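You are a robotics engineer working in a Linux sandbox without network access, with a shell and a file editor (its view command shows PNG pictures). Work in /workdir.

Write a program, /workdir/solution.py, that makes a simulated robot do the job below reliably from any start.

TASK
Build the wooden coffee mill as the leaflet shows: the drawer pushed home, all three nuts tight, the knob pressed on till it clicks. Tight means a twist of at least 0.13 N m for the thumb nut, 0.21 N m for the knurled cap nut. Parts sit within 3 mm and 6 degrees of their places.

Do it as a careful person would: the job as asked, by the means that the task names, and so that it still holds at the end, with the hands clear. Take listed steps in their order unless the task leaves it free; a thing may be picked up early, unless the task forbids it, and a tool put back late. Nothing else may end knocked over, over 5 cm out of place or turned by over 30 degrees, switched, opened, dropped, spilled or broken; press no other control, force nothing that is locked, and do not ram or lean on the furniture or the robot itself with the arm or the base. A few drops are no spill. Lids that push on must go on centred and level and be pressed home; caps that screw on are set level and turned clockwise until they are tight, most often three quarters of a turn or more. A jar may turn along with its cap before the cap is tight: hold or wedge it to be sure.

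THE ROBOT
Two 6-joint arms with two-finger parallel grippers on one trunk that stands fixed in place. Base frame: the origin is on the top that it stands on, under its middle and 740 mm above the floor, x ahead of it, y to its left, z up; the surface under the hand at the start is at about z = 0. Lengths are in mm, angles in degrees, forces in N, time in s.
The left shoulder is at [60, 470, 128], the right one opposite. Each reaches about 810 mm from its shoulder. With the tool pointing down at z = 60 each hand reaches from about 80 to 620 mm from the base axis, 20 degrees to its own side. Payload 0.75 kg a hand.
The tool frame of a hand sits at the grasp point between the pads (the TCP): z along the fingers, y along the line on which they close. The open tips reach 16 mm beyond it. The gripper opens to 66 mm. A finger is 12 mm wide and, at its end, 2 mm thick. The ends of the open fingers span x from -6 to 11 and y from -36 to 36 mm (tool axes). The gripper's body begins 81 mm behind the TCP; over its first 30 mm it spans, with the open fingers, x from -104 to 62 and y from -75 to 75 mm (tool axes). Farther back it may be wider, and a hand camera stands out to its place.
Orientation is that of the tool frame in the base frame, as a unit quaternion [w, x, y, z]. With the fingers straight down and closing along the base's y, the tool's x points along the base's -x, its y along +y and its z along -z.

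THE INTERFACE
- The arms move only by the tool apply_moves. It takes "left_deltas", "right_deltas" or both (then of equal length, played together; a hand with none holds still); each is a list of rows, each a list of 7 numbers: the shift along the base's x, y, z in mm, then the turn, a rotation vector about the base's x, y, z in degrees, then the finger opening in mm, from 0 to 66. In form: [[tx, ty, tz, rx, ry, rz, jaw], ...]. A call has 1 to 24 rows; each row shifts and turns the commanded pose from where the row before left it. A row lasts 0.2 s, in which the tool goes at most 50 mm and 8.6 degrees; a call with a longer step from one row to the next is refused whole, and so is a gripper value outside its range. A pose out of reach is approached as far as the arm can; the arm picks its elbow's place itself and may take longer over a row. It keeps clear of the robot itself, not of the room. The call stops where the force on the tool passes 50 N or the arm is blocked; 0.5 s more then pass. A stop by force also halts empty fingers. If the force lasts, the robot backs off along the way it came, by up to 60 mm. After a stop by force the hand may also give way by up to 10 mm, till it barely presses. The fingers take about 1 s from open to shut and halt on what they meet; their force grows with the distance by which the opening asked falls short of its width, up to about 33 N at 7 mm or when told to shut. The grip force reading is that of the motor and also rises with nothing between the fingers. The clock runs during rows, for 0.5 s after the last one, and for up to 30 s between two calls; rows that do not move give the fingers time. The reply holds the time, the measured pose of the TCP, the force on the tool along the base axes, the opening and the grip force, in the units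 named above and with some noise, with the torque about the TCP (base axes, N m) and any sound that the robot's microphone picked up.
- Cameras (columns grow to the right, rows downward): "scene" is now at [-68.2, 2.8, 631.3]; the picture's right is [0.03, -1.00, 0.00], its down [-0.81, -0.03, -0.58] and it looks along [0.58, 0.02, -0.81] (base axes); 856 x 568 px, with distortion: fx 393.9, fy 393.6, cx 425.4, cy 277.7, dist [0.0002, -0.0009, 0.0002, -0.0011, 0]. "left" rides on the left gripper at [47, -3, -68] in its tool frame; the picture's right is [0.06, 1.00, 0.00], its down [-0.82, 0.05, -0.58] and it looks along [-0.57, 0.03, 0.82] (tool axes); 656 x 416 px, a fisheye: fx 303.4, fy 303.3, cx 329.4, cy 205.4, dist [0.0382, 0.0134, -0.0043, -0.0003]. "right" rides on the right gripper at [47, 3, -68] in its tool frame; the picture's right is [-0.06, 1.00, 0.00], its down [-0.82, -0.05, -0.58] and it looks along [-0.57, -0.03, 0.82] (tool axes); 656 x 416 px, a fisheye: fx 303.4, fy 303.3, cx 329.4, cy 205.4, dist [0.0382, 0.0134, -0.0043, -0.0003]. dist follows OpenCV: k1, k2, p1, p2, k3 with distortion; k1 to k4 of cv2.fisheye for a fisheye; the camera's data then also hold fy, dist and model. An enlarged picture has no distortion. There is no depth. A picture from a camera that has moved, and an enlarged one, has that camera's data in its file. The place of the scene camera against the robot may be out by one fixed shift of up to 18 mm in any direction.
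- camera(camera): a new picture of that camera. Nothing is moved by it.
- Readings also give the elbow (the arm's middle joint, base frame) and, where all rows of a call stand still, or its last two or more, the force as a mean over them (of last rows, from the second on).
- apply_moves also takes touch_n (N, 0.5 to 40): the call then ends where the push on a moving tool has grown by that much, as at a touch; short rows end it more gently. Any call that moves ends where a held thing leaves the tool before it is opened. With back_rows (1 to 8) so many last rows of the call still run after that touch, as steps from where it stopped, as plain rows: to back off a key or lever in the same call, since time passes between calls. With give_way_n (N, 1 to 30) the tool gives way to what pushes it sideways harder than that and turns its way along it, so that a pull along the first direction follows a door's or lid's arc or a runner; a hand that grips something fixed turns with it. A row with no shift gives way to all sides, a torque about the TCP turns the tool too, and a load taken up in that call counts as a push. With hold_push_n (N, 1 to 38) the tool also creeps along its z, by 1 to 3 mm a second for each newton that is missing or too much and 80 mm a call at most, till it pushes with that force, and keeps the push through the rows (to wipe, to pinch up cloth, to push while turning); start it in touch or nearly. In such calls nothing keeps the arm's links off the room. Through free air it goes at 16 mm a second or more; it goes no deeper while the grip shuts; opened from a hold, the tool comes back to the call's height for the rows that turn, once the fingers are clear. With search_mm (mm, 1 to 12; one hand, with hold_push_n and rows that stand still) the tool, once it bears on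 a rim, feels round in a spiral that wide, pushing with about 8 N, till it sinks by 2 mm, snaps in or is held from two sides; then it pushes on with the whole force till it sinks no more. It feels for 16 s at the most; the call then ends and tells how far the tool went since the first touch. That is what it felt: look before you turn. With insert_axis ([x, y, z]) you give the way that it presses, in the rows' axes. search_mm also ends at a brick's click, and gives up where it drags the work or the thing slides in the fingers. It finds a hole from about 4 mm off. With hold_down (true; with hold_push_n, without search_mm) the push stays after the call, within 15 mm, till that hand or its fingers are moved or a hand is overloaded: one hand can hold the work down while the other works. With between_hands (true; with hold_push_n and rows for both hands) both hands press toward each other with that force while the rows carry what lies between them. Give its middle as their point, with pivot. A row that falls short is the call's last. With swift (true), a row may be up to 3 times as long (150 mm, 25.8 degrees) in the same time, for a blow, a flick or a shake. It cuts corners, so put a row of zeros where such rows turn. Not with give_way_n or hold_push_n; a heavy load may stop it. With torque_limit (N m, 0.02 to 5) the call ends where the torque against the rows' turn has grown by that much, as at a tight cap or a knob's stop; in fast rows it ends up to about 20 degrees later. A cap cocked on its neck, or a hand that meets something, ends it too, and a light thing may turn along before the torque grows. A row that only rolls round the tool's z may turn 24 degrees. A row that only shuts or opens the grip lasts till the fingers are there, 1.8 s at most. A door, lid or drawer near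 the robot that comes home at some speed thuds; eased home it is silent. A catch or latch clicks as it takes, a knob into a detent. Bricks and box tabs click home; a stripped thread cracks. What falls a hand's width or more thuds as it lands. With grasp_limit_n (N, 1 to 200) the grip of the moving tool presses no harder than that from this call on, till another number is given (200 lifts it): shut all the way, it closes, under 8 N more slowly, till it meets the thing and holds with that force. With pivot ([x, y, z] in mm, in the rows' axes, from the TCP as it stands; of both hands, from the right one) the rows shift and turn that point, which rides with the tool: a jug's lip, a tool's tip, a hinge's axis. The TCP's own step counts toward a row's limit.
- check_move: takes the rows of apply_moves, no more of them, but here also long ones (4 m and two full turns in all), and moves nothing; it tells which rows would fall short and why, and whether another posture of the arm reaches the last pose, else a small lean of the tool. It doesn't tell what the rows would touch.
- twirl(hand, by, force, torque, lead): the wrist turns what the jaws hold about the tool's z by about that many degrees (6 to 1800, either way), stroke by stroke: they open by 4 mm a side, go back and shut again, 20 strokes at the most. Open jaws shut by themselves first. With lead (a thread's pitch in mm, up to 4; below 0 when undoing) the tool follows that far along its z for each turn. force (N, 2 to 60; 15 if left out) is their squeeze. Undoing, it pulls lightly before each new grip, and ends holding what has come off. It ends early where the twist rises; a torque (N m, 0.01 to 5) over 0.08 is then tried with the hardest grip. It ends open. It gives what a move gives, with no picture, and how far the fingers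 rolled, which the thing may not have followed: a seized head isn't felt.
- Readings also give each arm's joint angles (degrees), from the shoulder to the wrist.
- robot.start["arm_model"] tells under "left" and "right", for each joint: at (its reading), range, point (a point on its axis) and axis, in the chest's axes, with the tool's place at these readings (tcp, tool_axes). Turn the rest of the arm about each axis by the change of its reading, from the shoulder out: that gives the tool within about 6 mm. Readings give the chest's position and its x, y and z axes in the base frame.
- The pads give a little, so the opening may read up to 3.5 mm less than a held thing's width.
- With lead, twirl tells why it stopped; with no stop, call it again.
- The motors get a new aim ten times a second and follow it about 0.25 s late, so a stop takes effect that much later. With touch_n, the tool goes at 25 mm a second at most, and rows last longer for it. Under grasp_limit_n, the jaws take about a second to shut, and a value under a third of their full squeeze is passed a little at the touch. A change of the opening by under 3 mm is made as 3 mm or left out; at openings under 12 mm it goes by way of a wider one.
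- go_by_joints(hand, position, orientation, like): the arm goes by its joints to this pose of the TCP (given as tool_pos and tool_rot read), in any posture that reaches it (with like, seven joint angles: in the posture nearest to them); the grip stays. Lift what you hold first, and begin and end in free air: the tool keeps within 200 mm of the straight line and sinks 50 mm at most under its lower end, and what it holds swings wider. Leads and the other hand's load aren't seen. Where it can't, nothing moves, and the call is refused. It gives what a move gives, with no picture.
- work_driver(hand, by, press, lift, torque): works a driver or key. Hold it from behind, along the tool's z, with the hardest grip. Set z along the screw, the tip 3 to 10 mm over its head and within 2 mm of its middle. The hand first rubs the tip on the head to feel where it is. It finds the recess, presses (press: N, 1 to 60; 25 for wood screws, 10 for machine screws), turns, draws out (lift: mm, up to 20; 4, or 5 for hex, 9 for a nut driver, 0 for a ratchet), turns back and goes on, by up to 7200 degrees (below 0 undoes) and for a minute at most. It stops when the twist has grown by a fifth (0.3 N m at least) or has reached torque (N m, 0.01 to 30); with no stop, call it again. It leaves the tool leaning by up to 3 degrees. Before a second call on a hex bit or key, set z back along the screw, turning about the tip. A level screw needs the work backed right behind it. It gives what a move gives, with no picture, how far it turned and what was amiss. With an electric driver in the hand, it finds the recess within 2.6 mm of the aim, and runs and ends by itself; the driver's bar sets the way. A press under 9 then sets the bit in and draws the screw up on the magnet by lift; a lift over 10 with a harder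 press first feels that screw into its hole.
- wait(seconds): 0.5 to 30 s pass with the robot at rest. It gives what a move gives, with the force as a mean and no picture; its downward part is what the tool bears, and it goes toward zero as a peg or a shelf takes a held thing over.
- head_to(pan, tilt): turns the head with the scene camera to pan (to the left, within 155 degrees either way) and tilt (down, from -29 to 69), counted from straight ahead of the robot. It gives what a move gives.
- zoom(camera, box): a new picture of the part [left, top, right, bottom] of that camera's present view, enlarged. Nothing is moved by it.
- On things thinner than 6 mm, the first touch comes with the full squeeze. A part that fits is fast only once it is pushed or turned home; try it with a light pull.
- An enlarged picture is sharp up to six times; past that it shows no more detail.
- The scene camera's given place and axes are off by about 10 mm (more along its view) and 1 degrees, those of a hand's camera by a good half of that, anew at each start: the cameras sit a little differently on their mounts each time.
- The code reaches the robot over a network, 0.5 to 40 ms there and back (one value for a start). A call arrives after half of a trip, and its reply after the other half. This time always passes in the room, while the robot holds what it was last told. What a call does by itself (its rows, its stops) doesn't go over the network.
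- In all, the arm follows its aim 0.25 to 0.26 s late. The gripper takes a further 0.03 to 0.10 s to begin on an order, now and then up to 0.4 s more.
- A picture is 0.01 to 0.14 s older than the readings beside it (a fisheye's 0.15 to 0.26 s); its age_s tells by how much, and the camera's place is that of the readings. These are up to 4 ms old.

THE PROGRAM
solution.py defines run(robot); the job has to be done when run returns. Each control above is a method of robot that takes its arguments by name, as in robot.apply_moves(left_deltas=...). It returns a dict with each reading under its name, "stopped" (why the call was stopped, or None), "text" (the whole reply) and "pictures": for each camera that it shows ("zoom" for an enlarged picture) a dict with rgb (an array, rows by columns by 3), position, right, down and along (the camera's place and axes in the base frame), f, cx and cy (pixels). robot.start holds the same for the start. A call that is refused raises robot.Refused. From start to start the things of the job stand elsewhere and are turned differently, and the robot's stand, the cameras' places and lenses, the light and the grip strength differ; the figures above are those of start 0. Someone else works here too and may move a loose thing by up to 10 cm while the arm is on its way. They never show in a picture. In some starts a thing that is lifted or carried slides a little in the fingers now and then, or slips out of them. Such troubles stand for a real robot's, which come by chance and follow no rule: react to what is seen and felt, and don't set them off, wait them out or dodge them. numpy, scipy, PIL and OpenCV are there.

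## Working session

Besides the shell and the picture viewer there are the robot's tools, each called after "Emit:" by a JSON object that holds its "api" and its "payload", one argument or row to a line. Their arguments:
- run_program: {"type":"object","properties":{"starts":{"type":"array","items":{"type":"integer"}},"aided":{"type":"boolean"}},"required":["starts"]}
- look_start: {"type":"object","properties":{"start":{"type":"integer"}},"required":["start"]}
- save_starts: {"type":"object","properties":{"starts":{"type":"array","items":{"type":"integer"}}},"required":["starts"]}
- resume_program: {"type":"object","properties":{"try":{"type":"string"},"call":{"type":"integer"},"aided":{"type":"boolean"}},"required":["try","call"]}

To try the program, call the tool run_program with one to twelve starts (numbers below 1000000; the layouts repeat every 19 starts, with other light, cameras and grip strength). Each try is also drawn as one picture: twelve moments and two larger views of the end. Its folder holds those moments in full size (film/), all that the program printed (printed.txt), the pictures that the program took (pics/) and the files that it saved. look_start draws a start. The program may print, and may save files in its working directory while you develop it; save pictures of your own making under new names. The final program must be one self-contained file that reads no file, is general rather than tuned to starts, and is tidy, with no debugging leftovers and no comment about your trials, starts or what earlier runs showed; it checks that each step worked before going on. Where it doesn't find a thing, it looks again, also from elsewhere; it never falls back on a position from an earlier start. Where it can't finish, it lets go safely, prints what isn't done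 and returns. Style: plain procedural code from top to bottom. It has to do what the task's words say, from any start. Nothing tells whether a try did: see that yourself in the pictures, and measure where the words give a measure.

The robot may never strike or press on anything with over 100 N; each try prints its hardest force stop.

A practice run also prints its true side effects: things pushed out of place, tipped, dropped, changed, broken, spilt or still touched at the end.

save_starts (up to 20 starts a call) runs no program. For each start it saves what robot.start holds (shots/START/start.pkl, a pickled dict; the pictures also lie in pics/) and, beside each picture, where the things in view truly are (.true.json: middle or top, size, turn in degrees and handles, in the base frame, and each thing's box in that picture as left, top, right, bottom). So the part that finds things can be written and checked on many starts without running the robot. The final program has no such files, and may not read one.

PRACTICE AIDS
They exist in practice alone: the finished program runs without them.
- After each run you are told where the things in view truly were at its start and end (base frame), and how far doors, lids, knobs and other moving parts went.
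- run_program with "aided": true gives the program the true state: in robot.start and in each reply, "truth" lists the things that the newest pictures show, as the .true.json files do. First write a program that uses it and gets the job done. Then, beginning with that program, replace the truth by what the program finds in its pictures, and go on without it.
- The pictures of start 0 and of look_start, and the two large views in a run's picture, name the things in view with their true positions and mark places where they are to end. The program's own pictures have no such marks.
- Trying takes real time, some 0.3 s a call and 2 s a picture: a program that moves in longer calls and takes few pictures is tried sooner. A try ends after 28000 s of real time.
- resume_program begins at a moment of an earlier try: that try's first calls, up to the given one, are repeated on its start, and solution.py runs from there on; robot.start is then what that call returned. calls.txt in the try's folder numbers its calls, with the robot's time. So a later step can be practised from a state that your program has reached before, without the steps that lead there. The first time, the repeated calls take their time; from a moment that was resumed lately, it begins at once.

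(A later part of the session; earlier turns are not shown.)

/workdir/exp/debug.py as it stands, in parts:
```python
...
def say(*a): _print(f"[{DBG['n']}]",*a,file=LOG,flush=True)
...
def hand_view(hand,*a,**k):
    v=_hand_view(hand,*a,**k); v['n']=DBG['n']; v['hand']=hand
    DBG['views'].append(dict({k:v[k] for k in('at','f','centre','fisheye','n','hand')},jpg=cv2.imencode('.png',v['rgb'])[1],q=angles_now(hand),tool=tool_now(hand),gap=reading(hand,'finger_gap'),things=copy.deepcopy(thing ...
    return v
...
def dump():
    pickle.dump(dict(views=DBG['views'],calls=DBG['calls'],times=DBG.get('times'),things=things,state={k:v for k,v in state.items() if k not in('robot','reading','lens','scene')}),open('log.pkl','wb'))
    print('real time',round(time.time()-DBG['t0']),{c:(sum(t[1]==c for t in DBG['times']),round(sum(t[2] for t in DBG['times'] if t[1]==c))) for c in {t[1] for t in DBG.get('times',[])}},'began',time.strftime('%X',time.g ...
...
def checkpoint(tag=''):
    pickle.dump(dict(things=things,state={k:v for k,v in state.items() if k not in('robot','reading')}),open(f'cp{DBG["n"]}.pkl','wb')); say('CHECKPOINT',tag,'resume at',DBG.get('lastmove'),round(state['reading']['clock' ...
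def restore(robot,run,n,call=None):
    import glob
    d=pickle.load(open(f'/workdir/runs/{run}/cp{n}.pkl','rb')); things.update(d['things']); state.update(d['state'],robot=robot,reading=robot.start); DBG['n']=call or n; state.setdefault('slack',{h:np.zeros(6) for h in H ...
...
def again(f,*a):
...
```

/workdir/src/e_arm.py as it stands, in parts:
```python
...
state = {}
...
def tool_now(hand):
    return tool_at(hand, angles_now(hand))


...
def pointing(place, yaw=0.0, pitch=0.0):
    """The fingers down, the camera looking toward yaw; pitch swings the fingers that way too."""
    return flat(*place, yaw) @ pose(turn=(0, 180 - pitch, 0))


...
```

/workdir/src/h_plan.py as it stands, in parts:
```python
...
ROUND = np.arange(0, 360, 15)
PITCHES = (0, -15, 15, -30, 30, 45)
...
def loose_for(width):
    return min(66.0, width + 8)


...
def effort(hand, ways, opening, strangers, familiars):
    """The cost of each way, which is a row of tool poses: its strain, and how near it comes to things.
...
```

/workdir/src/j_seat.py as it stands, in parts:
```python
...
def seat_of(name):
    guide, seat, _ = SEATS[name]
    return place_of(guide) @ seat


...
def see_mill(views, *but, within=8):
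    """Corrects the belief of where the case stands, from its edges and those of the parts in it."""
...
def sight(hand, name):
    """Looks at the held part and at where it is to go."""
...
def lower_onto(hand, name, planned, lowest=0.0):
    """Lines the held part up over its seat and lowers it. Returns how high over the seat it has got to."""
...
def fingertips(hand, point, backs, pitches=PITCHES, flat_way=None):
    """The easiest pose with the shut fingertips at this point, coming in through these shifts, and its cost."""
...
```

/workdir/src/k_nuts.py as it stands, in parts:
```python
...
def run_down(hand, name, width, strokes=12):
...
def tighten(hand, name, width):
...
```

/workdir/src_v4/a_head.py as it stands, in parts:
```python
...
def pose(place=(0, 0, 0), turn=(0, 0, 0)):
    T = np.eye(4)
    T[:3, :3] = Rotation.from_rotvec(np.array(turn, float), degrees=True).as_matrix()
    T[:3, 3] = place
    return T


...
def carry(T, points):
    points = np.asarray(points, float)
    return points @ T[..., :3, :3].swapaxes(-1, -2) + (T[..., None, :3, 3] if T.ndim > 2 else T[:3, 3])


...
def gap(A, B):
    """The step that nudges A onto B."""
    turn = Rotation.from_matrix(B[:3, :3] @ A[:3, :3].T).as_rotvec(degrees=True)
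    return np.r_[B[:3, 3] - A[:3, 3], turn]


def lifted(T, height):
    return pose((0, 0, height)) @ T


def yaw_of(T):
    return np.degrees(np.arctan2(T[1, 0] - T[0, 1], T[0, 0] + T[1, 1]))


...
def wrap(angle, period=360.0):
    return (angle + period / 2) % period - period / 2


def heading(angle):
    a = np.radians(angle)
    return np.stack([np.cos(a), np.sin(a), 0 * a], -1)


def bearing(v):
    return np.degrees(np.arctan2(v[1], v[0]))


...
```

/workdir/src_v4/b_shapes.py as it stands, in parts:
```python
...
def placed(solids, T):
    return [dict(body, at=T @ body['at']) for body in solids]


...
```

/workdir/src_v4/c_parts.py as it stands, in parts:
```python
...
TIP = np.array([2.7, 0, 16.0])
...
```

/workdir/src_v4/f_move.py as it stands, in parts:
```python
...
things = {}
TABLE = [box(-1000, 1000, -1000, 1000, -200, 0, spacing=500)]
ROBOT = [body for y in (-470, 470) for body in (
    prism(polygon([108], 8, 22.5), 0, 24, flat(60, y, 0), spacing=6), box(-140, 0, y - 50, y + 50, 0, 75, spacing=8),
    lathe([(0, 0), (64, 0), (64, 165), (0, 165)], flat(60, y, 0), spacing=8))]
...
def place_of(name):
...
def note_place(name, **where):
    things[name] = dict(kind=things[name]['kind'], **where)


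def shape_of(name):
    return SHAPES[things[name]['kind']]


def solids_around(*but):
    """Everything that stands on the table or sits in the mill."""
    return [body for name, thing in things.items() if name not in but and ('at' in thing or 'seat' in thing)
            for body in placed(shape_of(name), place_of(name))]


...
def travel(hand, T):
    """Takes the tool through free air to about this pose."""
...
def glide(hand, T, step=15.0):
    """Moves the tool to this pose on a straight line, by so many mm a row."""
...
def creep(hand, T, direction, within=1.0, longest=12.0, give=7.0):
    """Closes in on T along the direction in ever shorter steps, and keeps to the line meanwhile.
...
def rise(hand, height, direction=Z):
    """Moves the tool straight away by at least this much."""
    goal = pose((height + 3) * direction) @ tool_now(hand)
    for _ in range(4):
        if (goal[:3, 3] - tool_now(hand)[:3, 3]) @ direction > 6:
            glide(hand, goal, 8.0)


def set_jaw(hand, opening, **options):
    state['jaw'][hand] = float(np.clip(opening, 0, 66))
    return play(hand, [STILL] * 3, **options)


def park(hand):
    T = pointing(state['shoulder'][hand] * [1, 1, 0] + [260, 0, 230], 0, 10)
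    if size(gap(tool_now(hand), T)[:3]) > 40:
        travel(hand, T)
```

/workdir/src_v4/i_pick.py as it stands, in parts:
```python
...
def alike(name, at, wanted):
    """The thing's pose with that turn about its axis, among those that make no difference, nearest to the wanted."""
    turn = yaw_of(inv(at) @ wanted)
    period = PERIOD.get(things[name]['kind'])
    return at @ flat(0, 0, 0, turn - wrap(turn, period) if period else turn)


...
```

```bash
cd /workdir && cat src/g_look.py src/h_plan.py src/h_spots.py src/i_pick.py
```

```text
# ---------------------------------------------------------------- looking with the hands' cameras, and calibration

ON_TABLE = (30, 30, 3, 0.6, 0.6, 20)  # how far a thing's six freedoms may lie from what is believed of it


def zoom_in(camera, whole, points, margin):
    """An enlarged picture that takes in these points and so many mm around them."""
    height, width = whole['rgb'].shape[:2]
    pixels = np.clip(project(whole, points), 0, [width, height])
    half = np.ptp(pixels, axis=0) / 2 + margin * pixels_per_mm(whole, points.mean(0))
    half = np.maximum(half, width / 13)
    middle = (pixels.min(0) + pixels.max(0)) / 2
    corners = np.clip([middle - half, middle + half], 0, [width, height])
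    return as_view(ask('zoom', camera=camera, box=[int(v) for v in corners.ravel()])['pictures']['zoom'])


def hand_view(hand, points=None, margin=10.0):
    """A picture from the hand's camera: enlarged on these points if they need less than the whole of it."""
    at = tool_now(hand) @ state['mount'][hand]
    whole = dict(state['lens'][hand], at=at)
    if points is None or np.ptp(np.clip(project(whole, points), 0, [656, 416]), axis=0).max() > 380:
        view = as_view(ask('camera', camera=hand)['pictures'][hand])
    else:
        view = zoom_in(hand, whole, points, margin)
    return dict(view, at=at, screens=placed(pair(SCREENS, reading(hand, 'finger_gap')), tool_now(hand)))


def shifts_that_fit(solids, T, view, within, others, count=3):
    """The poses, shifted across the view by up to so many mm, at which the edges agree best with the picture."""
    points, tangents = visible_edges(solids, T, view, others)
    if len(points) < 10:
        return []
    centre = carry(T, points.mean(0))
    scale = pixels_per_mm(view, centre)
    blur = max(within / 25, size(points.std(0)) / 35, 0.3)
    pixels, normals = edge_pixels(view, T, *(a[::len(points) // 200 + 1] for a in (points, tangents)))
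    steps = np.arange(-within, within + 0.01, 1.5 * blur) * scale
    grid = np.stack(np.meshgrid(steps, steps), -1)
    score = agreement(view, pixels + grid[:, :, None], normals, blur * scale).mean(-1)
    peaks = np.argwhere(score == ndimage.maximum_filter(score, 5))
    peaks = peaks[np.argsort(-score[tuple(peaks.T)])][:count]
    rays = rays_through(view, project(view, centre) + grid[tuple(peaks.T)])
    sight = centre - view['at'][:3, 3]
    return [(score[tuple(peak)], pose(ray * size(sight) - sight) @ T, blur) for peak, ray in zip(peaks, rays)]


def fit_near(solids, T, view, within, spread, others=(), yaws=(0,)):
    """The best fitting pose within so many mm of T, and its share of edges found."""
    starts = [start for yaw in yaws for start in shifts_that_fit(solids, T @ flat(0, 0, 0, yaw), view, within, others)]
    starts.sort(key=lambda start: -start[0])
    starts = [(start, wide * blur) for score, start, blur in starts[:4] if score > 0.7 * starts[0][0] for wide in (3, 1.3)]
    fits = []
    for start, reach in starts + [(T, 1.2)]:
        fine = max(0.3, 2.5 / pixels_per_mm(view, start[:3, 3]))
        guess = nudge(start, gap(start, T) * [0, 0, 1, 0, 0, 0]) if spread[0] > 3 * spread[2] else start
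        fits.append(refine(solids, start, [view], spread, others, np.geomspace(max(reach, fine), fine, 5), guess))
    return max(fits, key=lambda fit: fit[1])


def calibrate_mount(hand, picture):
    """Finds where the hand's camera truly sits, from how it sees the open fingers."""
    state['lens'][hand] = whole = as_view(picture)
    whole['at'] = inv(arm_pose(hand, angles_now(hand))) @ whole['at']
    edges = [straight_edge(*((ends + Y * reading(hand, 'finger_gap') / 2) * [1, side, 1]), X, -X, 0, 0.7)
             for ends in FINGER_EDGES for side in (-1, 1)]
    fingers = [dict(plain(box(0, 1, 0, 1, 900, 901)), edges=np.vstack(edges))]
    points, tangents = (a[::4] for a in visible_edges(fingers, np.eye(4), whole))
    shifts = np.stack(np.meshgrid(*[np.arange(-18, 18.1, 1.5)] * 3), -1).reshape(-1, 1, 3)
    score = agreement(whole, *edge_pixels(whole, np.eye(4), points + shifts, tangents), 2.8).mean(1)
    spread = (20, 20, 20, 1, 1, 1)
    fits = [refine(fingers, pose(shifts[i, 0]), [whole], spread, (), (3, 2, 1.3, 0.8, 0.6)) for i in np.argsort(-score)[:4]]
    T = max(fits, key=lambda fit: fit[1])[0]
    close = dict(as_view(ask('zoom', camera=hand, box=[165, 86, 495, 416])['pictures']['zoom']), at=whole['at'])
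    T = refine(fingers, T, [whole, close], spread, (), (0.8, 0.5, 0.4))[0]
    state['mount'][hand] = inv(T) @ whole['at']


def look_poses(hand, point, distances, count):
    """Free and reachable poses, as unlike each other as can be, from which the hand's camera sees this point."""
    toward = bearing(point - state['shoulder'][hand])
    poses = []
    for far in distances:
        seen = state['mount'][hand][:3, 3] + far * unit([-0.33, 0, 1])
        for yaw in (0, -40, 40, -85, 85):
            for pitch in (0, 15, 30, 45):
                for lean in (0, -15, 15):
                    poses.append(pointing(point, toward + yaw, pitch) @ pose(turn=(lean, 0, 0)) @ pose(-seen))
    poses = np.array(poses)
    angles = angles_for(hand, poses)
    good = within_reach(angles) & (angles[:, 2] > 35)
    good[good] = clearance(hand_solids(66), poses[good], obstacles(hand) + TABLE, 45.0) > 44
    poses, angles, chosen = poses[good], angles[good] * [2, 1, 1, 1, 1, 0.4], [0]
    while len(chosen) < min(count, len(poses)):
        chosen.append(np.linalg.norm(angles[:, None] - angles[chosen], axis=-1).min(1).argmax())
    return poses[chosen] if len(poses) else []


def solve_offsets():
    """The joints' offsets and the case's places that best explain all the sightings of the case."""
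    sightings, middle = state['sightings'], pose((0, 0, 80))
    stands = sorted({stand for _, _, _, stand in sightings})
    groups = [(hand, *map(np.array, zip(*[(q, seen, stands.index(stand)) for h, q, seen, stand in sightings if h == hand])))
              for hand in HANDS if any(entry[0] == hand for entry in sightings)]
    last = {stand: tool_at(hand, q) @ seen for hand, q, seen, stand in sightings}

    def misses(x):
        offsets, cases = dict(zip(HANDS, x[:18].reshape(2, 9))), x[18:].reshape(-1, 3)
        out = [(x[:18].reshape(2, 9) / [2, 2, 2, 2, 2, 2, 2, 2, 10]).ravel()]
        for hand, angles, seen, stand in groups:
            error = inv(np.array([flat(cx, cy, 80, yaw) for cx, cy, yaw in cases]))[stand]
            error = error @ arm_pose(hand, angles, offsets[hand]) @ seen @ middle
            out += [error[:, :3, 3].ravel() / 0.6, Rotation.from_matrix(error[:, :3, :3]).as_rotvec(True).ravel() / 0.15]
        return np.concatenate(out)

    first = np.concatenate([state['offsets'][hand] for hand in HANDS] + [[*last[s][:2, 3], yaw_of(last[s])] for s in stands])
    x = optimize.least_squares(misses, first, loss='soft_l1', max_nfev=40).x
    state['offsets'] = dict(zip(HANDS, x[:18].reshape(2, 9)))
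    things['case']['at'] = flat(x[-3], x[-2], 0, x[-1])


def calibrate_arm(hand, count):
    """Looks at the case from several sides, and learns from that how the arm's readings are off."""
    park(other(hand))
    seen = 0
    for T in look_poses(hand, carry(place_of('case'), 70 * Z), (250, 310), count):
        travel(hand, T)
        rough = not any(entry[0] == hand for entry in state['sightings'])
        view = hand_view(hand, carry(place_of('case'), all_dots(SHAPES['case'])), 35 if rough else 15)
        at, share = fit_near(SHAPES['case'], place_of('case'), view, 50 if rough else 25, (30, 30, 30, 5, 5, 5),
                             solids_around('case'))
        if share > 0.2:
            state['sightings'].append((hand, angles_now(hand), inv(tool_now(hand)) @ at, state['stand']))
            solve_offsets()
            seen += 1
    return seen
# ---------------------------------------------------------------- choosing grips

ROUND = np.arange(0, 360, 15)
PITCHES = (0, -15, 15, -30, 30, 45)
LYING = tuple(side * pitch for pitch in (40, 50, 60, 75, 90, 105, 120) for side in (-1, 1))


def grips(width, spots, turns, pitches, cost=0.0, pad=2.0):
    """Tool poses in a part's frame. A spot is x, y, the height of the fingertips' lowest corner, and a yaw."""
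    return [(flat(0, 0, 0, turn) @ pointing((x, y, low + 5 * np.abs(heading(pitch)).sum()), yaw, pitch)
             @ pose((-pad, 0, 5 - TIP[2])), width, cost)
            for x, y, low, yaw in spots for turn in turns for pitch in pitches]


GRIPS = {
    'case': grips(53.8, [(0, 0, 82, yaw) for yaw in (-45, -32, 32, 45)], (0, 180), (0, 15, 30)),
    'drawer': grips(56, [(0, 14, 12, 90)], [0], PITCHES) + grips(56, [(0, 36, 12, 90)], [0], PITCHES, 1.0)
    + grips(56, [(0, 36, 12, -90), (0, 70, 12, -90), (0, 70, 12, 90)], [0], PITCHES, 2.0),
    'shaft': grips(12, [(0, 0, 72, 0)], ROUND, PITCHES + LYING),
    'ring': grips(45.9, [(0, 0, 9.5, 0)], ROUND, PITCHES),
    'hopper': grips(3.2, [(0, -37.2, 37, 0), (0, 37.2, 37, 0)], ROUND, PITCHES + (-40, 38)),
    'bridge': grips(25.9, [(0, 0, 2, 0)], (0, 180), PITCHES)
    + grips(25.9, [(0, 0, 2, yaw) for yaw in (-30, -15, 15, 30)], (0, 180), PITCHES, 0.5),
    'thumb nut': grips(22.3, [(0, 0, 2.5, 0)], ROUND, PITCHES + LYING, pad=0),
    'collar': grips(20.8, [(0, 0, 2.5, 0)], ROUND, PITCHES + LYING),
    'wheel': grips(35, [(0, 0, 2, 0)], ROUND, PITCHES),
    'crank': grips(11.7, [(22, 0, 2, 0), (22, 0, 2, 180)], [0], PITCHES)
    + grips(21.9, [(0, 0, 2.5, yaw) for yaw in (-40, -20, 20, 40, 140, 160, 200, 220)], [0], PITCHES, 3.0),
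    'cap nut': grips(23.5, [(0, 0, 2.5, 0)], ROUND, PITCHES + LYING, pad=0),
    'knob': grips(29.6, [(0, 0, 22, 0)], ROUND, PITCHES + LYING),
}
PERIOD = {'case': 360, 'drawer': 360, 'crank': 360, 'ring': 180, 'bridge': 180, 'shaft': 60}  # the rest are round
HOVER = 60.0  # how far back from a grip the hand first looks


def wide_for(width):
    return min(66.0, width + 14)


def loose_for(width):
    return min(66.0, width + 8)


def strain(hand, poses):
    """How awkward each pose is for the arm; without limit where it is out of reach."""
    q = angles_for(hand, poses)
    pitch = np.degrees(np.arccos(np.clip(-poses[..., 2, 2], -1, 1)))
    cost = ((np.maximum(48 - q[..., 2], 0) / 12) ** 2 + (pitch / 28) ** 2 + (q[..., 5] / 140) ** 4
            + (np.maximum(30 - q[..., 4], 0) / 10) ** 2)
    return np.where(within_reach(q), cost, np.inf)


def effort(hand, ways, opening, strangers, familiars):
    """The cost of each way, which is a row of tool poses: its strain, and how near it comes to things.

    The hand is meant to come close to the familiars.
    """
    cost = strain(hand, ways).max(1)
    good = np.flatnonzero(np.isfinite(cost))
    if len(good):
        poses = ways[good].reshape(-1, 4, 4)
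        _, first, again = np.unique(np.round(poses.reshape(-1, 16), 1) + 0.0, True, True, axis=0)
        room = np.minimum.reduce([clearance(hand_solids(opening), poses[first], strangers, 16.0),
                                  clearance(pair(FINGERS, opening), poses[first], familiars, 4.0) * 4 + 8,
                                  clearance(PALM, poses[first], familiars, 16.0)])
        room = room[again.ravel()].reshape(len(good), -1).min(1)
        cost[good] += np.where(room > 4, (np.maximum(16 - room, 0) / 5) ** 2, np.inf)
    return cost


def pick_costs(hand, name, at, suits):
    """For each grip, the cost of taking the thing from this place."""
    tools, widths, costs = map(np.array, zip(*GRIPS[things[name]['kind']]))
    costs[[not suits(tool) for tool in tools]] = np.inf
    tools = at @ tools
    ways = np.stack([tools @ pose(-back * Z) for back in np.linspace(0, HOVER, 4)], 1)
    costs[(np.abs(tools[:, 2, 1]) > 0.1) | (tools[:, 2, 2] > -0.6)] = np.inf
    for width in set(widths):
        which = (widths == width) & np.isfinite(costs)
        costs[which] += effort(hand, ways[which], wide_for(width), solids_around(name) + ROBOT,
                               placed(shape_of(name), at) + TABLE)
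    return costs


def turned_ways(name, at):
    return np.array([at @ flat(0, 0, 0, turn) for turn in range(0, 360, PERIOD.get(things[name]['kind'], 15))])


def best_grip(name, at, goals, backs, suits=lambda grip: True):
    """The cheapest way to bring a thing from a place to one of the goals: its cost, hand, grip, width and goal.

    backs are the shifts from the goal through which it comes in.
    """
    kind = things[name]['kind']
    tools, widths, _ = map(np.array, zip(*GRIPS[kind]))
    mill = [other for other in things if other == 'case' or 'seat' in things[other]]
    familiars = [body for other in mill if other != name for body in placed(shape_of(other), place_of(other))] + TABLE
    plans = [(np.inf,)]
    for hand in HANDS:
        costs = pick_costs(hand, name, at, suits)
        for width in set(widths):
            which = np.flatnonzero((widths == width) & np.isfinite(costs))
            ends = (goals[None] @ tools[which, None]).reshape(-1, 4, 4)
            ways = np.stack([pose(back) @ ends for back in backs], 1)
            total = effort(hand, ways, loose_for(width), solids_around(name, *mill) + ROBOT, familiars)
            total = total.reshape(len(which), len(goals)) + costs[which, None]
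            if len(which):
                i, j = np.unravel_index(total.argmin(), total.shape)
                plans.append((total[i, j], hand, tools[which[i]], width, goals[j]))
    return min(plans, key=lambda plan: plan[0])
# ---------------------------------------------------------------- choosing places on the table

def loose_things():
    return [name for name, thing in things.items() if 'at' in thing and name != 'case']


def learn_table():
    """The table is only known to be there among the things and the robot's own feet."""
    dots = all_dots(solids_around() + ROBOT)
    state['table'] = cv2.convexHull(dots[dots[:, 2] < 30, :2].astype(np.float32))


def table_spots(margin):
    grid = [(x, y) for x in range(-450, 600, 15) for y in range(-390, 400, 15)]
    return np.array([(x, y, 0.0) for x, y in grid if cv2.pointPolygonTest(state['table'], (x, y), True) > margin])


def from_shoulders(points):
    """How far the points are from each of the shoulders, as seen from above."""
    return np.array([np.linalg.norm((points - state['shoulder'][hand])[..., :2], axis=-1) for hand in HANDS])


def beyond(value, easy, most):
    """A cost that begins where the value is no longer easy, and has no limit past the most."""
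    return np.where(value < most, 4 * (np.maximum(value - easy, 0) / (most - easy)) ** 2, np.inf)


def skyline(solids):
    """The highest dot over each small patch of the table, as far as it may be in a hand's way."""
    dots = all_dots(solids)
    dots = dots[np.argsort(-dots[:, 2])]
    dots = dots[dots[:, 2] < 330]
    return dots[np.unique(np.round(dots[:, :2] / 14), axis=0, return_index=True)[1]]


def outside(points, x, y0, y1):
    """How far points are from a rectangle that reaches this far to both sides of the y axis."""
    u, v = points[..., 0], points[..., 1]
    return np.hypot(np.maximum(np.abs(u) - x, 0), np.maximum(np.maximum(y0 - v, v - y1), 0))


def room_to_work(dots, goals):
    """How much room the dots leave for sliding the case to each of the goals, and for putting the drawer in there."""
    now = place_of('case')
    seen = carry(inv(goals), dots)
    room = outside(seen, 68, -64, 64) - 14 - 0.35 * dots[:, 2]
    if 'seat' not in things['drawer']:
        room = np.minimum(room, outside(seen, 29, -210, -56) - 20 - 0.45 * np.minimum(dots[:, 2], 130))
    steps = np.array([gap(now, goal) for goal in goals])
    for share in (0.2, 0.4, 0.6, 0.8):
        between = np.tile(now, (len(goals), 1, 1))
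        between[:, :3, :3] = euler('Z', [yaw_of(now) + share * steps[:, 5]])
        between[:, :3, 3] += share * steps[:, :3]
        room = np.minimum(room, outside(carry(inv(between), dots), 68, -64, 64) - 10)
    return room


def work_places():
    """Places for the case, the handiest first, each with the parts that would be in the way."""
    now = place_of('case')
    spots = table_spots(55)
    spots = spots[(np.linalg.norm(spots - now[:3, 3], axis=1) < 240) & (from_shoulders(spots).min(0) < 490)
                  & (from_shoulders(spots).max(0) < 700)]
    goals = np.array([flat(*spot[:2], 0, yaw_of(now) + turn) for spot in [now[:3, 3], *spots] for turn in range(-90, 91, 15)])
    far = from_shoulders(carry(goals, [(0, 0, 0), (POSTS[0], 0, 0), (POSTS[1], 0, 0), (0, -74, 0), (0, -154, 0)]))
    facing = np.array([wrap(bearing(goals[:, :3, 1].T) - bearing((goals[:, :3, 3] - 110 * goals[:, :3, 1]
                                                                  - state['shoulder'][hand]).T)) for hand in HANDS])
    fitting = {'cap nut': beyond(far[..., 0], 440, 492), 'thumb nut 1': beyond(far[..., 1], 455, 515),
               'thumb nut 2': beyond(far[..., 2], 455, 515), 'shaft': beyond(far[..., 0], 490, 640),
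               'drawer': beyond(far[..., 3:].max(-1), 480, 545) + beyond(np.abs(facing), 120, 160)}
    shift, turn = np.linalg.norm(goals[:, :2, 3] - now[:2, 3], axis=1), np.abs(wrap(bearing(goals[:, :3, 0].T) - yaw_of(now)))
    costs = (shift + turn > 1) * 2 + shift / 70 + turn / 35
    parts = [name for name in loose_things() if name in SEATS]
    for name in parts:
        relay = (from_shoulders(place_of(name)[:3, 3]) > (535 if 'nut' in name else 590)) * {'shaft': 6, 'drawer': 4}.get(name, 1.5)
        costs += (fitting.get(name, beyond(far[..., 0], 480, 600) / 2) + relay[:, None]).min(0)
    goals, costs = goals[np.isfinite(costs)], costs[np.isfinite(costs)]
    costs += beyond(-room_to_work(skyline(solids_around('case', *parts) + ROBOT), goals).min(1), -10, 5)
    rooms = {name: room_to_work(skyline(placed(shape_of(name), place_of(name))), goals).min(1) for name in parts}
    for name, room in rooms.items():
        costs += np.minimum(beyond(-room, -25, 0) / 4, 3) * (4 if name == 'shaft' else 1)
    return [(goals[i], [name for name in parts if rooms[name][i] <= 0]) for i in np.argsort(costs)[:40] if np.isfinite(costs[i])]


def free_spots(name):
    """Places with room to set this thing down, and a cost for how tight each is."""
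    spots, dots = table_spots(25), skyline(solids_around(name) + ROBOT)
    own = all_dots(shape_of(name))
    radius = size(np.ptp(own, axis=0)[:2]) / 2
    room = (np.linalg.norm(spots[:, None, :2] - dots[:, :2], axis=-1) - 0.5 * np.minimum(dots[:, 2], 160)).min(1)
    room = np.minimum(room, 20 + room_to_work(spots, state['work place'][None])[0]) - radius
    return spots, beyond(-room, -45, -15)
# ---------------------------------------------------------------- taking things up and setting them down

FACETS = {'thumb nut': (0, 10, 20), 'cap nut': (0, 10, 20), 'wheel': (0, 12, 24)}  # yaws at which to seek the knurls
ENOUGH = 0.2  # the share of a thing's edges that must be found


def dots_of(name):
    return carry(place_of(name), all_dots(shape_of(name)))


def see_on_table(hand, name, within):
    """Looks at a thing near where it is believed to be, and corrects that belief."""
    view = hand_view(hand, dots_of(name), within * 0.7)
    at, share = fit_near(shape_of(name), place_of(name), view, within, ON_TABLE, solids_around(name),
                         FACETS.get(things[name]['kind'], (0,)))
    if share < ENOUGH:
        raise Failed(f'the {name} is not where it was')
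    note_place(name, at=at)


def see_in_hand(hand, name, view, within=5.0):
    at, share = fit_near(shape_of(name), place_of(name), view, within, (4, 4, 4, 4, 4, 4), solids_around(name))
    if share < ENOUGH:
        raise Failed(f'the {name} does not sit in the fingers as it should')
    note_place(name, held=(hand, inv(tool_now(hand)) @ at))


def alike(name, at, wanted):
    """The thing's pose with that turn about its axis, among those that make no difference, nearest to the wanted."""
    turn = yaw_of(inv(at) @ wanted)
    period = PERIOD.get(things[name]['kind'])
    return at @ flat(0, 0, 0, turn - wrap(turn, period) if period else turn)


def grasp(hand, name, grip, width):
    planned = place_of(name)

    def aim(back):
        return alike(name, place_of(name), planned) @ grip @ pose(-back * Z)

    park(other(hand))
    state['jaw'][hand] = wide_for(width)
    travel(hand, aim(HOVER))
    see_on_table(hand, name, 20)
    glide(hand, aim(22))
    see_on_table(hand, name, 5)
    creep(hand, aim(0), aim(0)[:3, 2])
    set_jaw(hand, 0)
    if not width - 5 < reading(hand, 'finger_gap') < width + 3:
        raise Failed(f'the fingers did not shut on the {name}')
    note_place(name, held=(hand, inv(tool_now(hand)) @ place_of(name)))


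def pick(hand, name, grip, width):
    grasp(hand, name, grip, width)
    rise(hand, 25)
    see_in_hand(hand, name, hand_view(hand, dots_of(name), 6))


def let_go(hand, name, width, **where):
    relax(hand)
    set_jaw(hand, loose_for(width))
    note_place(name, **where)


def tool_for(name, at):
    """The pose of the tool that has the held thing at this place."""
    return at @ inv(things[name]['held'][1])


def set_down(hand, name, width, at):
    travel(hand, lifted(tool_for(name, at), 25))
    creep(hand, tool_for(name, lifted(at, -2)), -Z, give=4.0)
    now = place_of(name)
    let_go(hand, name, width, at=nudge(at, gap(at, now) * [1, 1, 0, 0, 0, 1]))
    rise(hand, 40)


def slide_case(hand, grip, width, goal):
    """The case is too heavy to carry, so it is slid over the table."""
    grasp(hand, 'case', grip, width)
    level, lead = np.array([1, 1, 0, 0, 0, 1]), np.zeros(6)
    for _ in range(20):
        start = tool_now(hand)
        step = gap(start, tool_for('case', goal)) * level
        if size(step[:3]) < 4 and abs(step[5]) < 3 or size(lead[:3]) > 70:
            break
        step /= max(1, size(step[:3]) / 25, abs(step[5]) / 15)
        glide(hand, nudge(start, step), 5.0)
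        lead += step - gap(start, tool_now(hand)) * level
    at = place_of('case')
    let_go(hand, 'case', width, at=flat(*at[:2, 3], 0, yaw_of(at)))
    rise(hand, HOVER, -tool_now(hand)[:3, 2])
    see_on_table(hand, 'case', 15)
```

```bash
cd /workdir && cat src/j_seat.py src/k_nuts.py src/l_place.py exp/debug.py exp/e19.py exp/e21.py
```

```text
# ---------------------------------------------------------------- putting parts into the mill
# Each part's guide, its seat in the guide's frame, and the heights over the seat from which the hand looks.

CRANK_YAW = 60.0
SEATS = {
    'drawer': ('case', flat(0, -56, 12), ()),
    'shaft': ('case', flat(0, 0, 81, CRANK_YAW), (32, 14)),
    'ring': ('case', flat(0, 0, 88), (114, 18)),
    'hopper': ('case', flat(0, 0, 80), (122, 34)),
    'bridge': ('case', flat(0, 0, 136), (68, 39)),
    'thumb nut 1': ('case', flat(POSTS[0], 0, 146), (36, 17)),
    'thumb nut 2': ('case', flat(POSTS[1], 0, 146), (36, 17)),
    'collar': ('shaft', flat(0, 0, 65), (62,)),
    'wheel': ('shaft', flat(0, 0, 78), (52,)),
    'crank': ('shaft', flat(0, 0, 88), (46, 29)),
    'cap nut': ('shaft', flat(0, 0, 101.2), (36, 17)),
    'knob': ('crank', flat(CRANK_ARM, 0, 9), (42, 23)),
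}


def seat_of(name):
    guide, seat, _ = SEATS[name]
    return place_of(guide) @ seat


def in_case(at):
    return inv(place_of('case')) @ at


def see_mill(views, *but, within=8):
    """Corrects the belief of where the case stands, from its edges and those of the parts in it."""
    names = [name for name, thing in things.items() if 'seat' in thing and name in FIRM and name not in but]
    solids = SHAPES['case'] + [body for name in names for body in placed(shape_of(name), things[name]['seat'])]
    others = solids_around('case', *names) + [body for hand in HANDS if held_by(hand)
                                              for body in placed(shape_of(held_by(hand)), place_of(held_by(hand)))]
    at = place_of('case')
    at, share = fit_near(solids, at, views[0], within, (8, 8, 2, 0.4, 0.4, 4), others)
    at, share = refine(solids, at, views, (2, 2, 2, 0.4, 0.4, 1), others, (0.8, 0.5, 0.4))
    if share < 0.12:
        raise Failed('the case is not where it was')
    note_place('case', at=at)


FIRM = ('drawer', 'hopper', 'bridge')


def see_seated(name, view, spread=(1, 1, 0.2, 0.5, 0.5, 6), within=2.0, yaws=(0,)):
    others = solids_around(name) + [body for hand in HANDS if held_by(hand)
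                                    for body in placed(shape_of(held_by(hand)), place_of(held_by(hand)))]
    at, share = fit_near(shape_of(name), place_of(name), view, within, spread, others, yaws)
    if share > 0.12:
        note_place(name, seat=in_case(at))
    return share


def sight(hand, name):
    """Looks at the held part and at where it is to go."""
    guide = SEATS[name][0]
    points = dots_of(name)
    if guide != 'case':
        points = np.vstack([points, carry(seat_of(name), [[0, 0, -10], [0, 0, 20]])])
    close, whole = hand_view(hand, points, 10), hand_view(hand)
    see_in_hand(hand, name, close, 3)
    see_mill([whole, close])
    if guide != 'case':
        see_seated(guide, close)


def lower_onto(hand, name, planned, lowest=0.0):
    """Lines the held part up over its seat and lowers it. Returns how high over the seat it has got to."""
    def aim(height):
        return lifted(tool_for(name, alike(name, seat_of(name), planned)), height)

    heights = SEATS[name][2]
    travel(hand, aim(heights[0] + 3))
    for height in heights:
        creep(hand, aim(height), -Z, 4.0, 25.0)
        sight(hand, name)
    creep(hand, aim(heights[-1] - 3), -Z, 2.0)
    settle(hand, aim(heights[-1] - 3))
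    return lowest + creep(hand, aim(lowest), -Z, longest=6.0)


def height_of(name):
    """How high a part is over its seat."""
    return carry(inv(seat_of(name)), place_of(name)[:3, 3])[2]


def drawer_at(out, height=0.0):
    return seat_of('drawer') @ pose((0, -out, height))


def plan_for(name, at):
    """The best way to bring a part from this place into the mill."""
    if name == 'drawer':
        outward = -place_of('case')[:3, 1]
        return best_grip(name, at, drawer_at(32)[None], [0 * Z, 35 * outward, 70 * outward, 75 * outward + 25 * Z],
                         lambda grip: grip[1, 0] < 0)
    backs = [height * Z for height in np.linspace(3, SEATS[name][2][0] + 6, 4)]
    return best_grip(name, at, turned_ways(name, seat_of(name)), backs, lambda grip: 'nut' not in name or grip[2, 2] < -0.999)


def plan_relay(name, onward):
    """The best way to set a part down elsewhere. onward gives the cost of going on from a place."""
    at = place_of(name)
    spots, tight = free_spots(name)
    far = from_shoulders(spots)
    giver = from_shoulders(at[:3, 3]).argmin()
    plans = [(np.inf,)]
    for taker in np.argsort(from_shoulders(seat_of(name)[:3, 3] if name == 'drawer' else state['work place'][:3, 3])):
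        costs = (tight + np.linalg.norm(spots - at[:3, 3], axis=1) / 400 + beyond(far[giver], 480, 645)
                 + beyond(far[taker], 470, 555) + beyond(-far.min(0), -260, -180))
        for _ in range(3):
            spot = spots[costs.argmin()]
            if costs.min() >= min(plan[0] for plan in plans) - 2:
                break
            turns = (0,) if things[name]['kind'] not in PERIOD else range(0, PERIOD[things[name]['kind']], 60)
            goals = [turned_ways(name, flat(*spot, yaw_of(at) + turn)) for turn in turns]
            if tilt_of(at) > 20:
                goals += [nudge(at, [*(spot - at[:3, 3])[:2], 0, 0, 0, turn])[None] for turn in range(0, 360, 60)]
            for ways in goals:
                cost, *plan = best_grip(name, at, ways, [3 * Z, 30 * Z, 60 * Z])
                if cost + costs.min() < min(plan[0] for plan in plans):
                    plans.append((cost + costs.min() + onward(plan[-1]), *plan))
            costs[np.linalg.norm(spots - spot, axis=1) < 60] = np.inf
    return min(plans, key=lambda plan: plan[0])


def take(name):
    """Takes a part up so that it can go into the mill, if need be by way of another place on the table."""
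    plan = plan_for(name, place_of(name))
    if plan[0] > 8:
        cost, hand, grip, width, at = (*plan_relay(name, lambda at: plan_for(name, at)[0]), 0, 0, 0, 0)[:5]
        say('relay', name, plan[0], cost, hand, at)
        if cost + (10 if name == 'shaft' else 2) < plan[0]:
            pick(hand, name, grip, width)
            set_down(hand, name, width, at)
            plan = plan_for(name, place_of(name))
    if plan[0] == np.inf:
        raise Failed(f'no grip brings the {name} into the mill')
    cost, hand, grip, width, goal = plan
    say('=====', name, cost, hand, 'pitch', 180 - tilt_of(grip))
    pick(hand, name, grip, width)
    return hand, width, goal


def check_seated(hand, name):
    rise(hand, max(30, 205 + TIP[2] - tool_now(hand)[2, 3]))
    view = hand_view(hand, dots_of(name), 15)
    see_mill([hand_view(hand), view], name)
    say('share', see_seated(name, view, (3, 3, 3, 3, 3, 6), 5, FACETS.get(things[name]['kind'], (0,))), 'FINAL', name, gap(seat_of(name), alike(name, place_of(name), seat_of(name))))


ENGAGED = {'shaft': 3, 'ring': 3, 'hopper': 8, 'bridge': 10, 'collar': 12, 'wheel': 4, 'crank': 5, 'knob': 11}


def slide_on(name):
    hand, width, goal = take(name)
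    for _ in range(3):
        lower_onto(hand, name, goal)
        sight(hand, name)
        say('rel', gap(seat_of(name), alike(name, place_of(name), seat_of(name))))
        if height_of(name) < ENGAGED[name]:
            break
        checkpoint('perched')
        rise(hand, 12)
    else:
        raise Failed(f'the {name} does not go on')
    let_go(hand, name, width, seat=in_case(alike(name, seat_of(name), place_of(name))))
    check_seated(hand, name)


def fingertips(hand, point, backs, pitches=PITCHES, flat_way=None):
    """The easiest pose with the shut fingertips at this point, coming in through these shifts, and its cost."""
    poses = np.array([pointing(point, yaw, pitch) @ pose(-TIP) for yaw in ROUND for pitch in pitches])
    ways = np.stack([pose(back) @ poses for back in backs], 1)
    mill = [name for name in things if name == 'case' or 'seat' in things[name]]
    familiars = [body for name in mill for body in placed(shape_of(name), place_of(name))]
    costs = effort(hand, ways, 0.0, solids_around(*mill) + ROBOT + TABLE, familiars)
    return costs.min(), hand, poses[costs.argmin()]


def drawer_out():
    return -carry(inv(seat_of('drawer')), place_of('drawer')[:3, 3])[1]


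def put_drawer():
    hand, width, _ = take('drawer')
    travel(hand, tool_for('drawer', drawer_at(112, 22)))
    for _ in range(3):
        sight(hand, 'drawer')
        glide(hand, tool_for('drawer', drawer_at(102, 6)), 5.0)
        sight(hand, 'drawer')
        inward = place_of('case')[:3, 1]
        settle(hand, tool_for('drawer', drawer_at(96, 4.5)), Z, 1.2)
        creep(hand, tool_for('drawer', drawer_at(95.5, -1.5)), -Z, give=4.0)
        creep(hand, tool_for('drawer', drawer_at(80, -1)), inward, 3.0, 6.0, 5.0)
        sight(hand, 'drawer')
        if drawer_out() < 89:
            break
        glide(hand, tool_for('drawer', drawer_at(108, 3)), 5.0)
    else:
        raise Failed('the drawer does not go into its opening')
    creep(hand, tool_for('drawer', drawer_at(32)), inward, 3.0)
    sight(hand, 'drawer')
    let_go(hand, 'drawer', width, seat=in_case(drawer_at(drawer_out())))
    rise(hand, 40)


def push_drawer():
    inward, out = place_of('case')[:3, 1], drawer_out()
    knob = carry(drawer_at(out), (0, -38, 16))
    cost, hand, T = min((fingertips(hand, knob, [0 * Z, 30 * Z, -5 * inward]) for hand in HANDS), key=lambda plan: plan[0])
    park(other(hand))
    state['jaw'][hand] = 0
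    travel(hand, lifted(T, 30))
    creep(hand, T, -Z)
    creep(hand, pose((out + 10) * inward) @ T, inward, longest=6.0)
    glide(hand, pose(-25 * inward) @ tool_now(hand))
    note_place('drawer', seat=SEATS['drawer'][1])
    state['jaw'][hand] = 66
    rise(hand, 60)
    view = hand_view(hand)
    see_mill([view], 'drawer', within=25)
    say('share', see_seated('drawer', view, (1, 10, 1, 1, 1, 1), 10), 'FINAL drawer', drawer_out())
# ---------------------------------------------------------------- the nuts

STROKE = 163.0  # the wrist rolls from this far one way to this far the other
THREAD = 1.2
TWIST = {'thumb nut': 0.33, 'cap nut': 0.42}  # what the wrist should read; its friction is part of that


def roll_to(hand, angle, **options):
    return roll(hand, angle - angles_now(hand)[5], **options)


def twist_of(hand):
    return -np.array(reading(hand, 'ft_torque')) @ tool_now(hand)[:3, 2]


def see_nut(hand, name):
    close = hand_view(hand, dots_of(name), 25)
    see_mill([hand_view(hand), close])
    share = see_seated(name, close, (0.7, 0.7, 2, 1, 1, 20), 3, FACETS[things[name]['kind']])
    say('nut', share, gap(seat_of(name), place_of(name)), [(t['name'], t['yaw']) for t in DBG['truth'].values() if t['name'] in ('mill case', 'mill crank', 'burr shaft', 'knurled cap nut')])


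def centre_on(hand, name, within, pad=0.0):
    """Sets the open fingers round the nut, with its axis this far along their pads."""
    T = pointing(place_of(name)[:3, 3] * [1, 1, 0] + (seat_of(name)[2, 3] + 4 + TIP[2]) * Z,
                 bearing(-tool_now(hand)[:3, 0])) @ pose(-pad * X)
    miss = gap(T, tool_now(hand))
    say('off', miss)
    if size(miss[:2]) > within or not -2.5 < miss[2] < 2.5 + 0.7 * height_of(name):
        settle(hand, T, within=1.0)
        relax(hand)
        say('off', gap(T, tool_now(hand)))


def start_nut(name):
    hand, width, _ = take(name)
    goal = min(turned_ways(name, seat_of(name)), key=lambda at: abs(angles_for(hand, tool_for(name, at))[5] + 150))
    lower_onto(hand, name, goal, 2.0)
    sight(hand, name)
    say('rel', gap(seat_of(name), alike(name, place_of(name), seat_of(name))))
    return hand, width


def run_down(hand, name, width, strokes=12):
    for _ in range(strokes):
        before, height = angles_now(hand)[5], height_of(name)
        stopped = roll_to(hand, STROKE, torque_limit=0.1)['stopped']
        set_jaw(hand, width + 11)
        note_place(name, seat=in_case(lifted(seat_of(name), max(0, height - THREAD * (angles_now(hand)[5] - before) / 360))))
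        roll_to(hand, -STROKE)
        see_nut(hand, name)
        if stopped:
            return
        centre_on(hand, name, 2.0)
        set_jaw(hand, 0, grasp_limit_n=15)


def tighten(hand, name, width):
    for _ in range(4):
        centre_on(hand, name, 1.2, 2.0)
        set_jaw(hand, 0, grasp_limit_n=200)
        firm, twists = reading(hand, 'finger_gap'), [0.0]
        while len(twists) < 10 and twists[-1] < TWIST[things[name]['kind']] and reading(hand, 'finger_gap') > firm - 2:
            roll(hand, 8, 4.1)
            twists.append(twist_of(hand))
        say('twists', np.array(twists))
        roll(hand, -3)
        set_jaw(hand, width + 11)
        roll_to(hand, -STROKE)
        see_nut(hand, name)
        if twists[-1] >= TWIST[things[name]['kind']]:
            return
# ---------------------------------------------------------------- the whole job

def place_case():
    """Slides the case to where the arms can work on it, after moving the parts that are in the way."""
    for goal, blockers in work_places():
        state['work place'] = goal
        for name in blockers:
            cost, *plan = plan_relay(name, lambda at: 0)
            say('aside', name, cost, plan)
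            if cost < np.inf:
                pick(plan[0], name, *plan[1:3])
                set_down(plan[0], name, *plan[2:])
        if size(gap(place_of('case'), goal)) < 1:
            return
        cost, *plan = best_grip('case', place_of('case'), goal[None], [0 * Z, 25 * Z])
        say('slide', goal[:2, 3], yaw_of(goal), cost, plan[:1])
        if cost < np.inf:
            return slide_case(*plan)
import pickle,time,copy
from PIL import Image
np.set_printoptions(precision=2,suppress=True,linewidth=200)
DBG=dict(n=0,views=[],t0=time.time(),calls=[],truth={})
LOG=open('log.txt','w')
def say(*a): _print(f"[{DBG['n']}]",*a,file=LOG,flush=True)
_print=print
def print(*a): say('PRINT',*a); _print(f"[{DBG['n']}]",*a)
_ask=ask
def ask(control,**k):
    t=time.time(); r=_ask(control,**k); DBG['n']+=1; DBG.setdefault('times',[]).append((DBG['n'],control,time.time()-t,r.get('clock')))
    for t in r.get('truth',[]) if isinstance(r.get('truth'),list) else []: DBG['truth'][t['name']]=t
    DBG['calls'].append((DBG['n'],control,k,{a:b for a,b in r.items() if a not in('pictures','text','truth')}))
    if 'left_tool_pos' in r and control!='camera': DBG['lastmove']=DBG['n']-DBG.get('skew',0)
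    if r['stopped']: say('STOPPED',control,r['stopped'])
    extra=[l for l in r['text'].split('\n') if l.split(':')[0] not in robot_keys()]
    if extra and control not in('zoom','camera'): say('TEXT',' | '.join(extra)[:400])
    return r
def robot_keys(): return {'clock','chest position','chest axes','head pan, tilt',''}|{f'{h}_{k}' for h in HANDS for k in('tool_pos','tool_rot','ft_force','ft_torque','finger_gap','grip_force','joint angles','elbow','mean force')}|{f"{h} joints allow a turn about the tool's z of" for h in HANDS}
_hand_view=hand_view
def hand_view(hand,*a,**k):
    v=_hand_view(hand,*a,**k); v['n']=DBG['n']; v['hand']=hand
    DBG['views'].append(dict({k:v[k] for k in('at','f','centre','fisheye','n','hand')},jpg=cv2.imencode('.png',v['rgb'])[1],q=angles_now(hand),tool=tool_now(hand),gap=reading(hand,'finger_gap'),things=copy.deepcopy(things),fits=[]))
    return v
_fit_near=fit_near
def fit_near(solids,T,view,*a,**k):
    t=time.time(); r=_fit_near(solids,T,view,*a,**k); kind=next((n for n,s in SHAPES.items() if s is solids),'mix')
    say('fit',kind,'share %.2f'%r[1],'moved',gap(T,r[0]),'%.1fs'%(time.time()-t))
    if DBG['views'] and view.get('n')==DBG['views'][-1]['n']: DBG['views'][-1]['fits'].append((kind,r[0],r[1],T))
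    return r
def dump():
    pickle.dump(dict(views=DBG['views'],calls=DBG['calls'],times=DBG.get('times'),things=things,state={k:v for k,v in state.items() if k not in('robot','reading','lens','scene')}),open('log.pkl','wb'))
    print('real time',round(time.time()-DBG['t0']),{c:(sum(t[1]==c for t in DBG['times']),round(sum(t[2] for t in DBG['times'] if t[1]==c))) for c in {t[1] for t in DBG.get('times',[])}},'began',time.strftime('%X',time.gmtime(DBG['t0'])))
TRUE={'mill case':'case','burr shaft':'shaft','ring burr':'ring','mill hopper':'hopper','bearing bridge':'bridge','nylon collar':'collar','notched wheel':'wheel','mill crank':'crank','mill drawer':'drawer','thumb nut':'thumb nut','knurled cap nut':'cap nut','crank knob':'knob','shaft block':'block','leaflet':'leaflet'}
def from_truth(truth):
    z0=next(t['foot_top_z'][0] for t in truth if t['name']=='mill case'); out={}
    for t in truth:
        kind=TRUE[t['name']]; name=kind
        if kind=='thumb nut': name='thumb nut 2' if 'thumb nut 1' in out else 'thumb nut 1'
        d=all_dots(SHAPES[kind]); mid=(d.min(0)+d.max(0))/2
        T=flat(*(np.array(t['centre'])-[0,0,z0]),t['yaw'])
        if kind in('thumb nut','cap nut'): T=T@flat(0,0,0,12)
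        if kind=='wheel': T=T@flat(0,0,0,-4)
        if kind=='knob': T=T@pose(turn=(0,-82,0))
        if kind=='block' and t['tilt']==90: T=T@pose(turn=(90,0,0))
        out[name]=dict(kind=kind,at=T@pose(-mid))
    return out
def begin(robot):
    state.update(robot=robot,reading=robot.start); learn_arms(robot.start)
    things.update(from_truth(robot.start['truth']))
    for hand in HANDS: calibrate_mount(hand,robot.start['pictures'][hand]); say(hand,'mount',state['mount'][hand][:3,3])
    for hand in HANDS: relax(hand)
def checkpoint(tag=''):
    pickle.dump(dict(things=things,state={k:v for k,v in state.items() if k not in('robot','reading')}),open(f'cp{DBG["n"]}.pkl','wb')); say('CHECKPOINT',tag,'resume at',DBG.get('lastmove'),round(state['reading']['clock'],1))
def restore(robot,run,n,call=None):
    import glob
    d=pickle.load(open(f'/workdir/runs/{run}/cp{n}.pkl','rb')); things.update(d['things']); state.update(d['state'],robot=robot,reading=robot.start); DBG['n']=call or n; state.setdefault('slack',{h:np.zeros(6) for h in HANDS})
_play=play
def play(hand,rows,**k):
    a=tool_now(hand); r=_play(hand,rows,**k)
    if DBG.get('verbose',True): say('  move',hand,len(rows),'cmd',np.sum(rows,0)[:3],'got',gap(a,tool_now(hand))[:3],'at',tool_now(hand)[:3,3],'F',np.array(reading(hand,'ft_force')),'gap',reading(hand,'finger_gap'),k or '')
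    return r
_roll=roll
def roll(hand,angle,*a,**k):
    v=DBG.get('verbose',True); DBG['verbose']=False; r=_roll(hand,angle,*a,**k); DBG['verbose']=v
    say('  roll',round(angle),'q',angles_now(hand),'at',tool_now(hand)[:3,3],'F',reading(hand,'ft_force'),'T',reading(hand,'ft_torque'),reading(hand,'finger_gap'),reading(hand,'grip_force')); return r
def truth_find(name):
    T=from_truth(list(DBG['truth'].values())) if 'nut' not in name or 'cap' in name else None
    r=ask('camera',camera='scene'); T=from_truth(r['truth']+([] if any(t['name']=='mill case' for t in r['truth']) else [DBG['truth']['mill case']]))
    c=[t['at'] for t in T.values() if t['kind']==things[name]['kind']]
    if c: note_place(name,at=min(c,key=lambda at:size(at[:3,3]-place_of(name)[:3,3]))); say('truth_find',name,place_of(name)[:3,3])
def again(f,*a):
    for k in range(3):
        try: return f(*a)
        except Failed as e:
            say('FAILED',e)
            if 'is not where' not in str(e) or 'case' in str(e): raise
            for h in HANDS: park(h)
            truth_find(str(e)[4:].split(' is not')[0])
def run(robot):
  try:
    begin(robot); learn_table()
    for hand in HANDS: park(hand)
    for hand in HANDS:
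        calibrate_arm(hand,6); say(hand,state['offsets'],place_of('case')[:3,3],yaw_of(place_of('case')))
    checkpoint('calibrated')
    again(place_case); checkpoint('slid')
    again(put_drawer); push_drawer(); checkpoint('drawer')
    for name in ('shaft','ring','hopper','bridge','collar','wheel','crank'):
        again(slide_on,name); checkpoint(name)
  finally: checkpoint(); dump()
def run(robot):
  try:
    restore(robot,'022_start10',370,368)
    for name in ('thumb nut 2','cap nut'):
        hand,width=again(start_nut,name); checkpoint('on stud')
        run_down(hand,name,width,10 if 'thumb' in name else 3); checkpoint('down')
        if 'thumb' in name: tighten(hand,name,width); rise(hand,60)
  finally: checkpoint(); dump()
```

```bash
cd /workdir && cat >> src/k_nuts.py <<'E'


def bar_crank(hand):
    """Sets the shut fingers in the crank's way, so that the shaft can't turn along with the cap nut."""
    def aim(side, radius):
        return pointing(carry(seat_of('crank'), 3 * Z) + radius * heading(side), side + 180, 65) @ pose(-TIP)

    sides = bearing(state['shoulder'][hand] - place_of('case')[:3, 3]) + np.array([0, -20, 20, -40, 40])
    sides = sides[np.abs(wrap(sides - yaw_of(place_of('crank')))) > 30]
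    ways = np.array([[aim(side, radius) for radius in (110, 68)] for side in sides])
    side = sides[(mill_effort(hand, ways, 0.0) + 0.1 * np.arange(len(sides))).argmin()]
    case = place_of('case')
    travel(hand, lifted(aim(side, 125), 25))
    see_mill([hand_view(hand)], within=15)
    set_jaw(hand, 0)
    glide(hand, aim(side, 100))
    creep(hand, aim(side, 68), -heading(side), 2.0)
    say('bar', gap(aim(side, 68), tool_now(hand)))
    note_place('case', at=case)
E
python3 - <<'E'
import re
s=open('/workdir/src/j_seat.py').read()
old=s[s.index('def fingertips'):s.index('def drawer_out')]
new='''def fingertips(hand, point, backs, pitches=PITCHES):
    """The easiest pose with the shut fingertips at this point, coming in through these shifts, and its cost."""
    poses = np.array([pointing(point, yaw, pitch) @ pose(-TIP) for yaw in ROUND for pitch in pitches])
    costs = mill_effort(hand, np.stack([pose(back) @ poses for back in backs], 1), 0.0)
    return costs.min(), hand, poses[costs.argmin()]


'''
s=s.replace(old,new)
open('/workdir/src/j_seat.py','w').write(s)
s=open('/workdir/src/h_plan.py').read()
s=s.replace('''def pick_costs(''','''def mill_effort(hand, ways, opening, *but):
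    """The cost of each way to a place at the mill or on the table."""
    mill = [name for name in things if name == 'case' or 'seat' in things[name]]
    rest = [name for name in things if name not in mill]
    return effort(hand, ways, opening, solids_around(*mill, *but) + ROBOT, solids_around(*rest, *but) + TABLE)


def pick_costs(''')
s=s.replace('''    mill = [other for other in things if other == 'case' or 'seat' in things[other]]
    familiars = [body for other in mill if other != name for body in placed(shape_of(other), place_of(other))] + TABLE
''','')
s=s.replace("total = effort(hand, ways, loose_for(width), solids_around(name, *mill) + ROBOT, familiars)","total = mill_effort(hand, ways, loose_for(width), name)")
open('/workdir/src/h_plan.py','w').write(s)
E
cat > exp/e22.py <<'E'
def run(robot):
  try:
    restore(robot,'025_start10',479,477)
    hand,width,name='right',23.5,'cap nut'
    bar_crank('left'); checkpoint('barred')
    run_down(hand,name,width,12); checkpoint('down')
    tighten(hand,name,width); checkpoint('tight')
    rise('left',40,-tool_now('left')[:3,2]); state['jaw']['left']=66; park('left')
    rise(hand,60); checkpoint('capped')
    hand,width,goal=again(take,'knob'); checkpoint('knob held')
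    lower_onto(hand,'knob',goal); sight(hand,'knob')
    say('rel', gap(seat_of('knob'), alike('knob', place_of('knob'), seat_of('knob'))))
  finally: checkpoint(); dump()
E
grep -n "CHECKPOINT" runs/025_start10/log.txt; head -3 runs/025_start10/calls.txt; tail -3 runs/025_start10/calls.txt
```

```text
30:[398] CHECKPOINT on stud resume at 396 569.7
89:[442] CHECKPOINT down resume at 440 647.4
133:[479] CHECKPOINT on stud resume at 477 699.4
160:[499] CHECKPOINT down resume at 499 737.7
161:[499] CHECKPOINT  resume at 499 737.7
1 0.8 s zoom
2 1.7 s zoom
3 2.5 s go_by_joints
497 734.6 s zoom
498 734.7 s camera
499 737.7 s apply_moves
```

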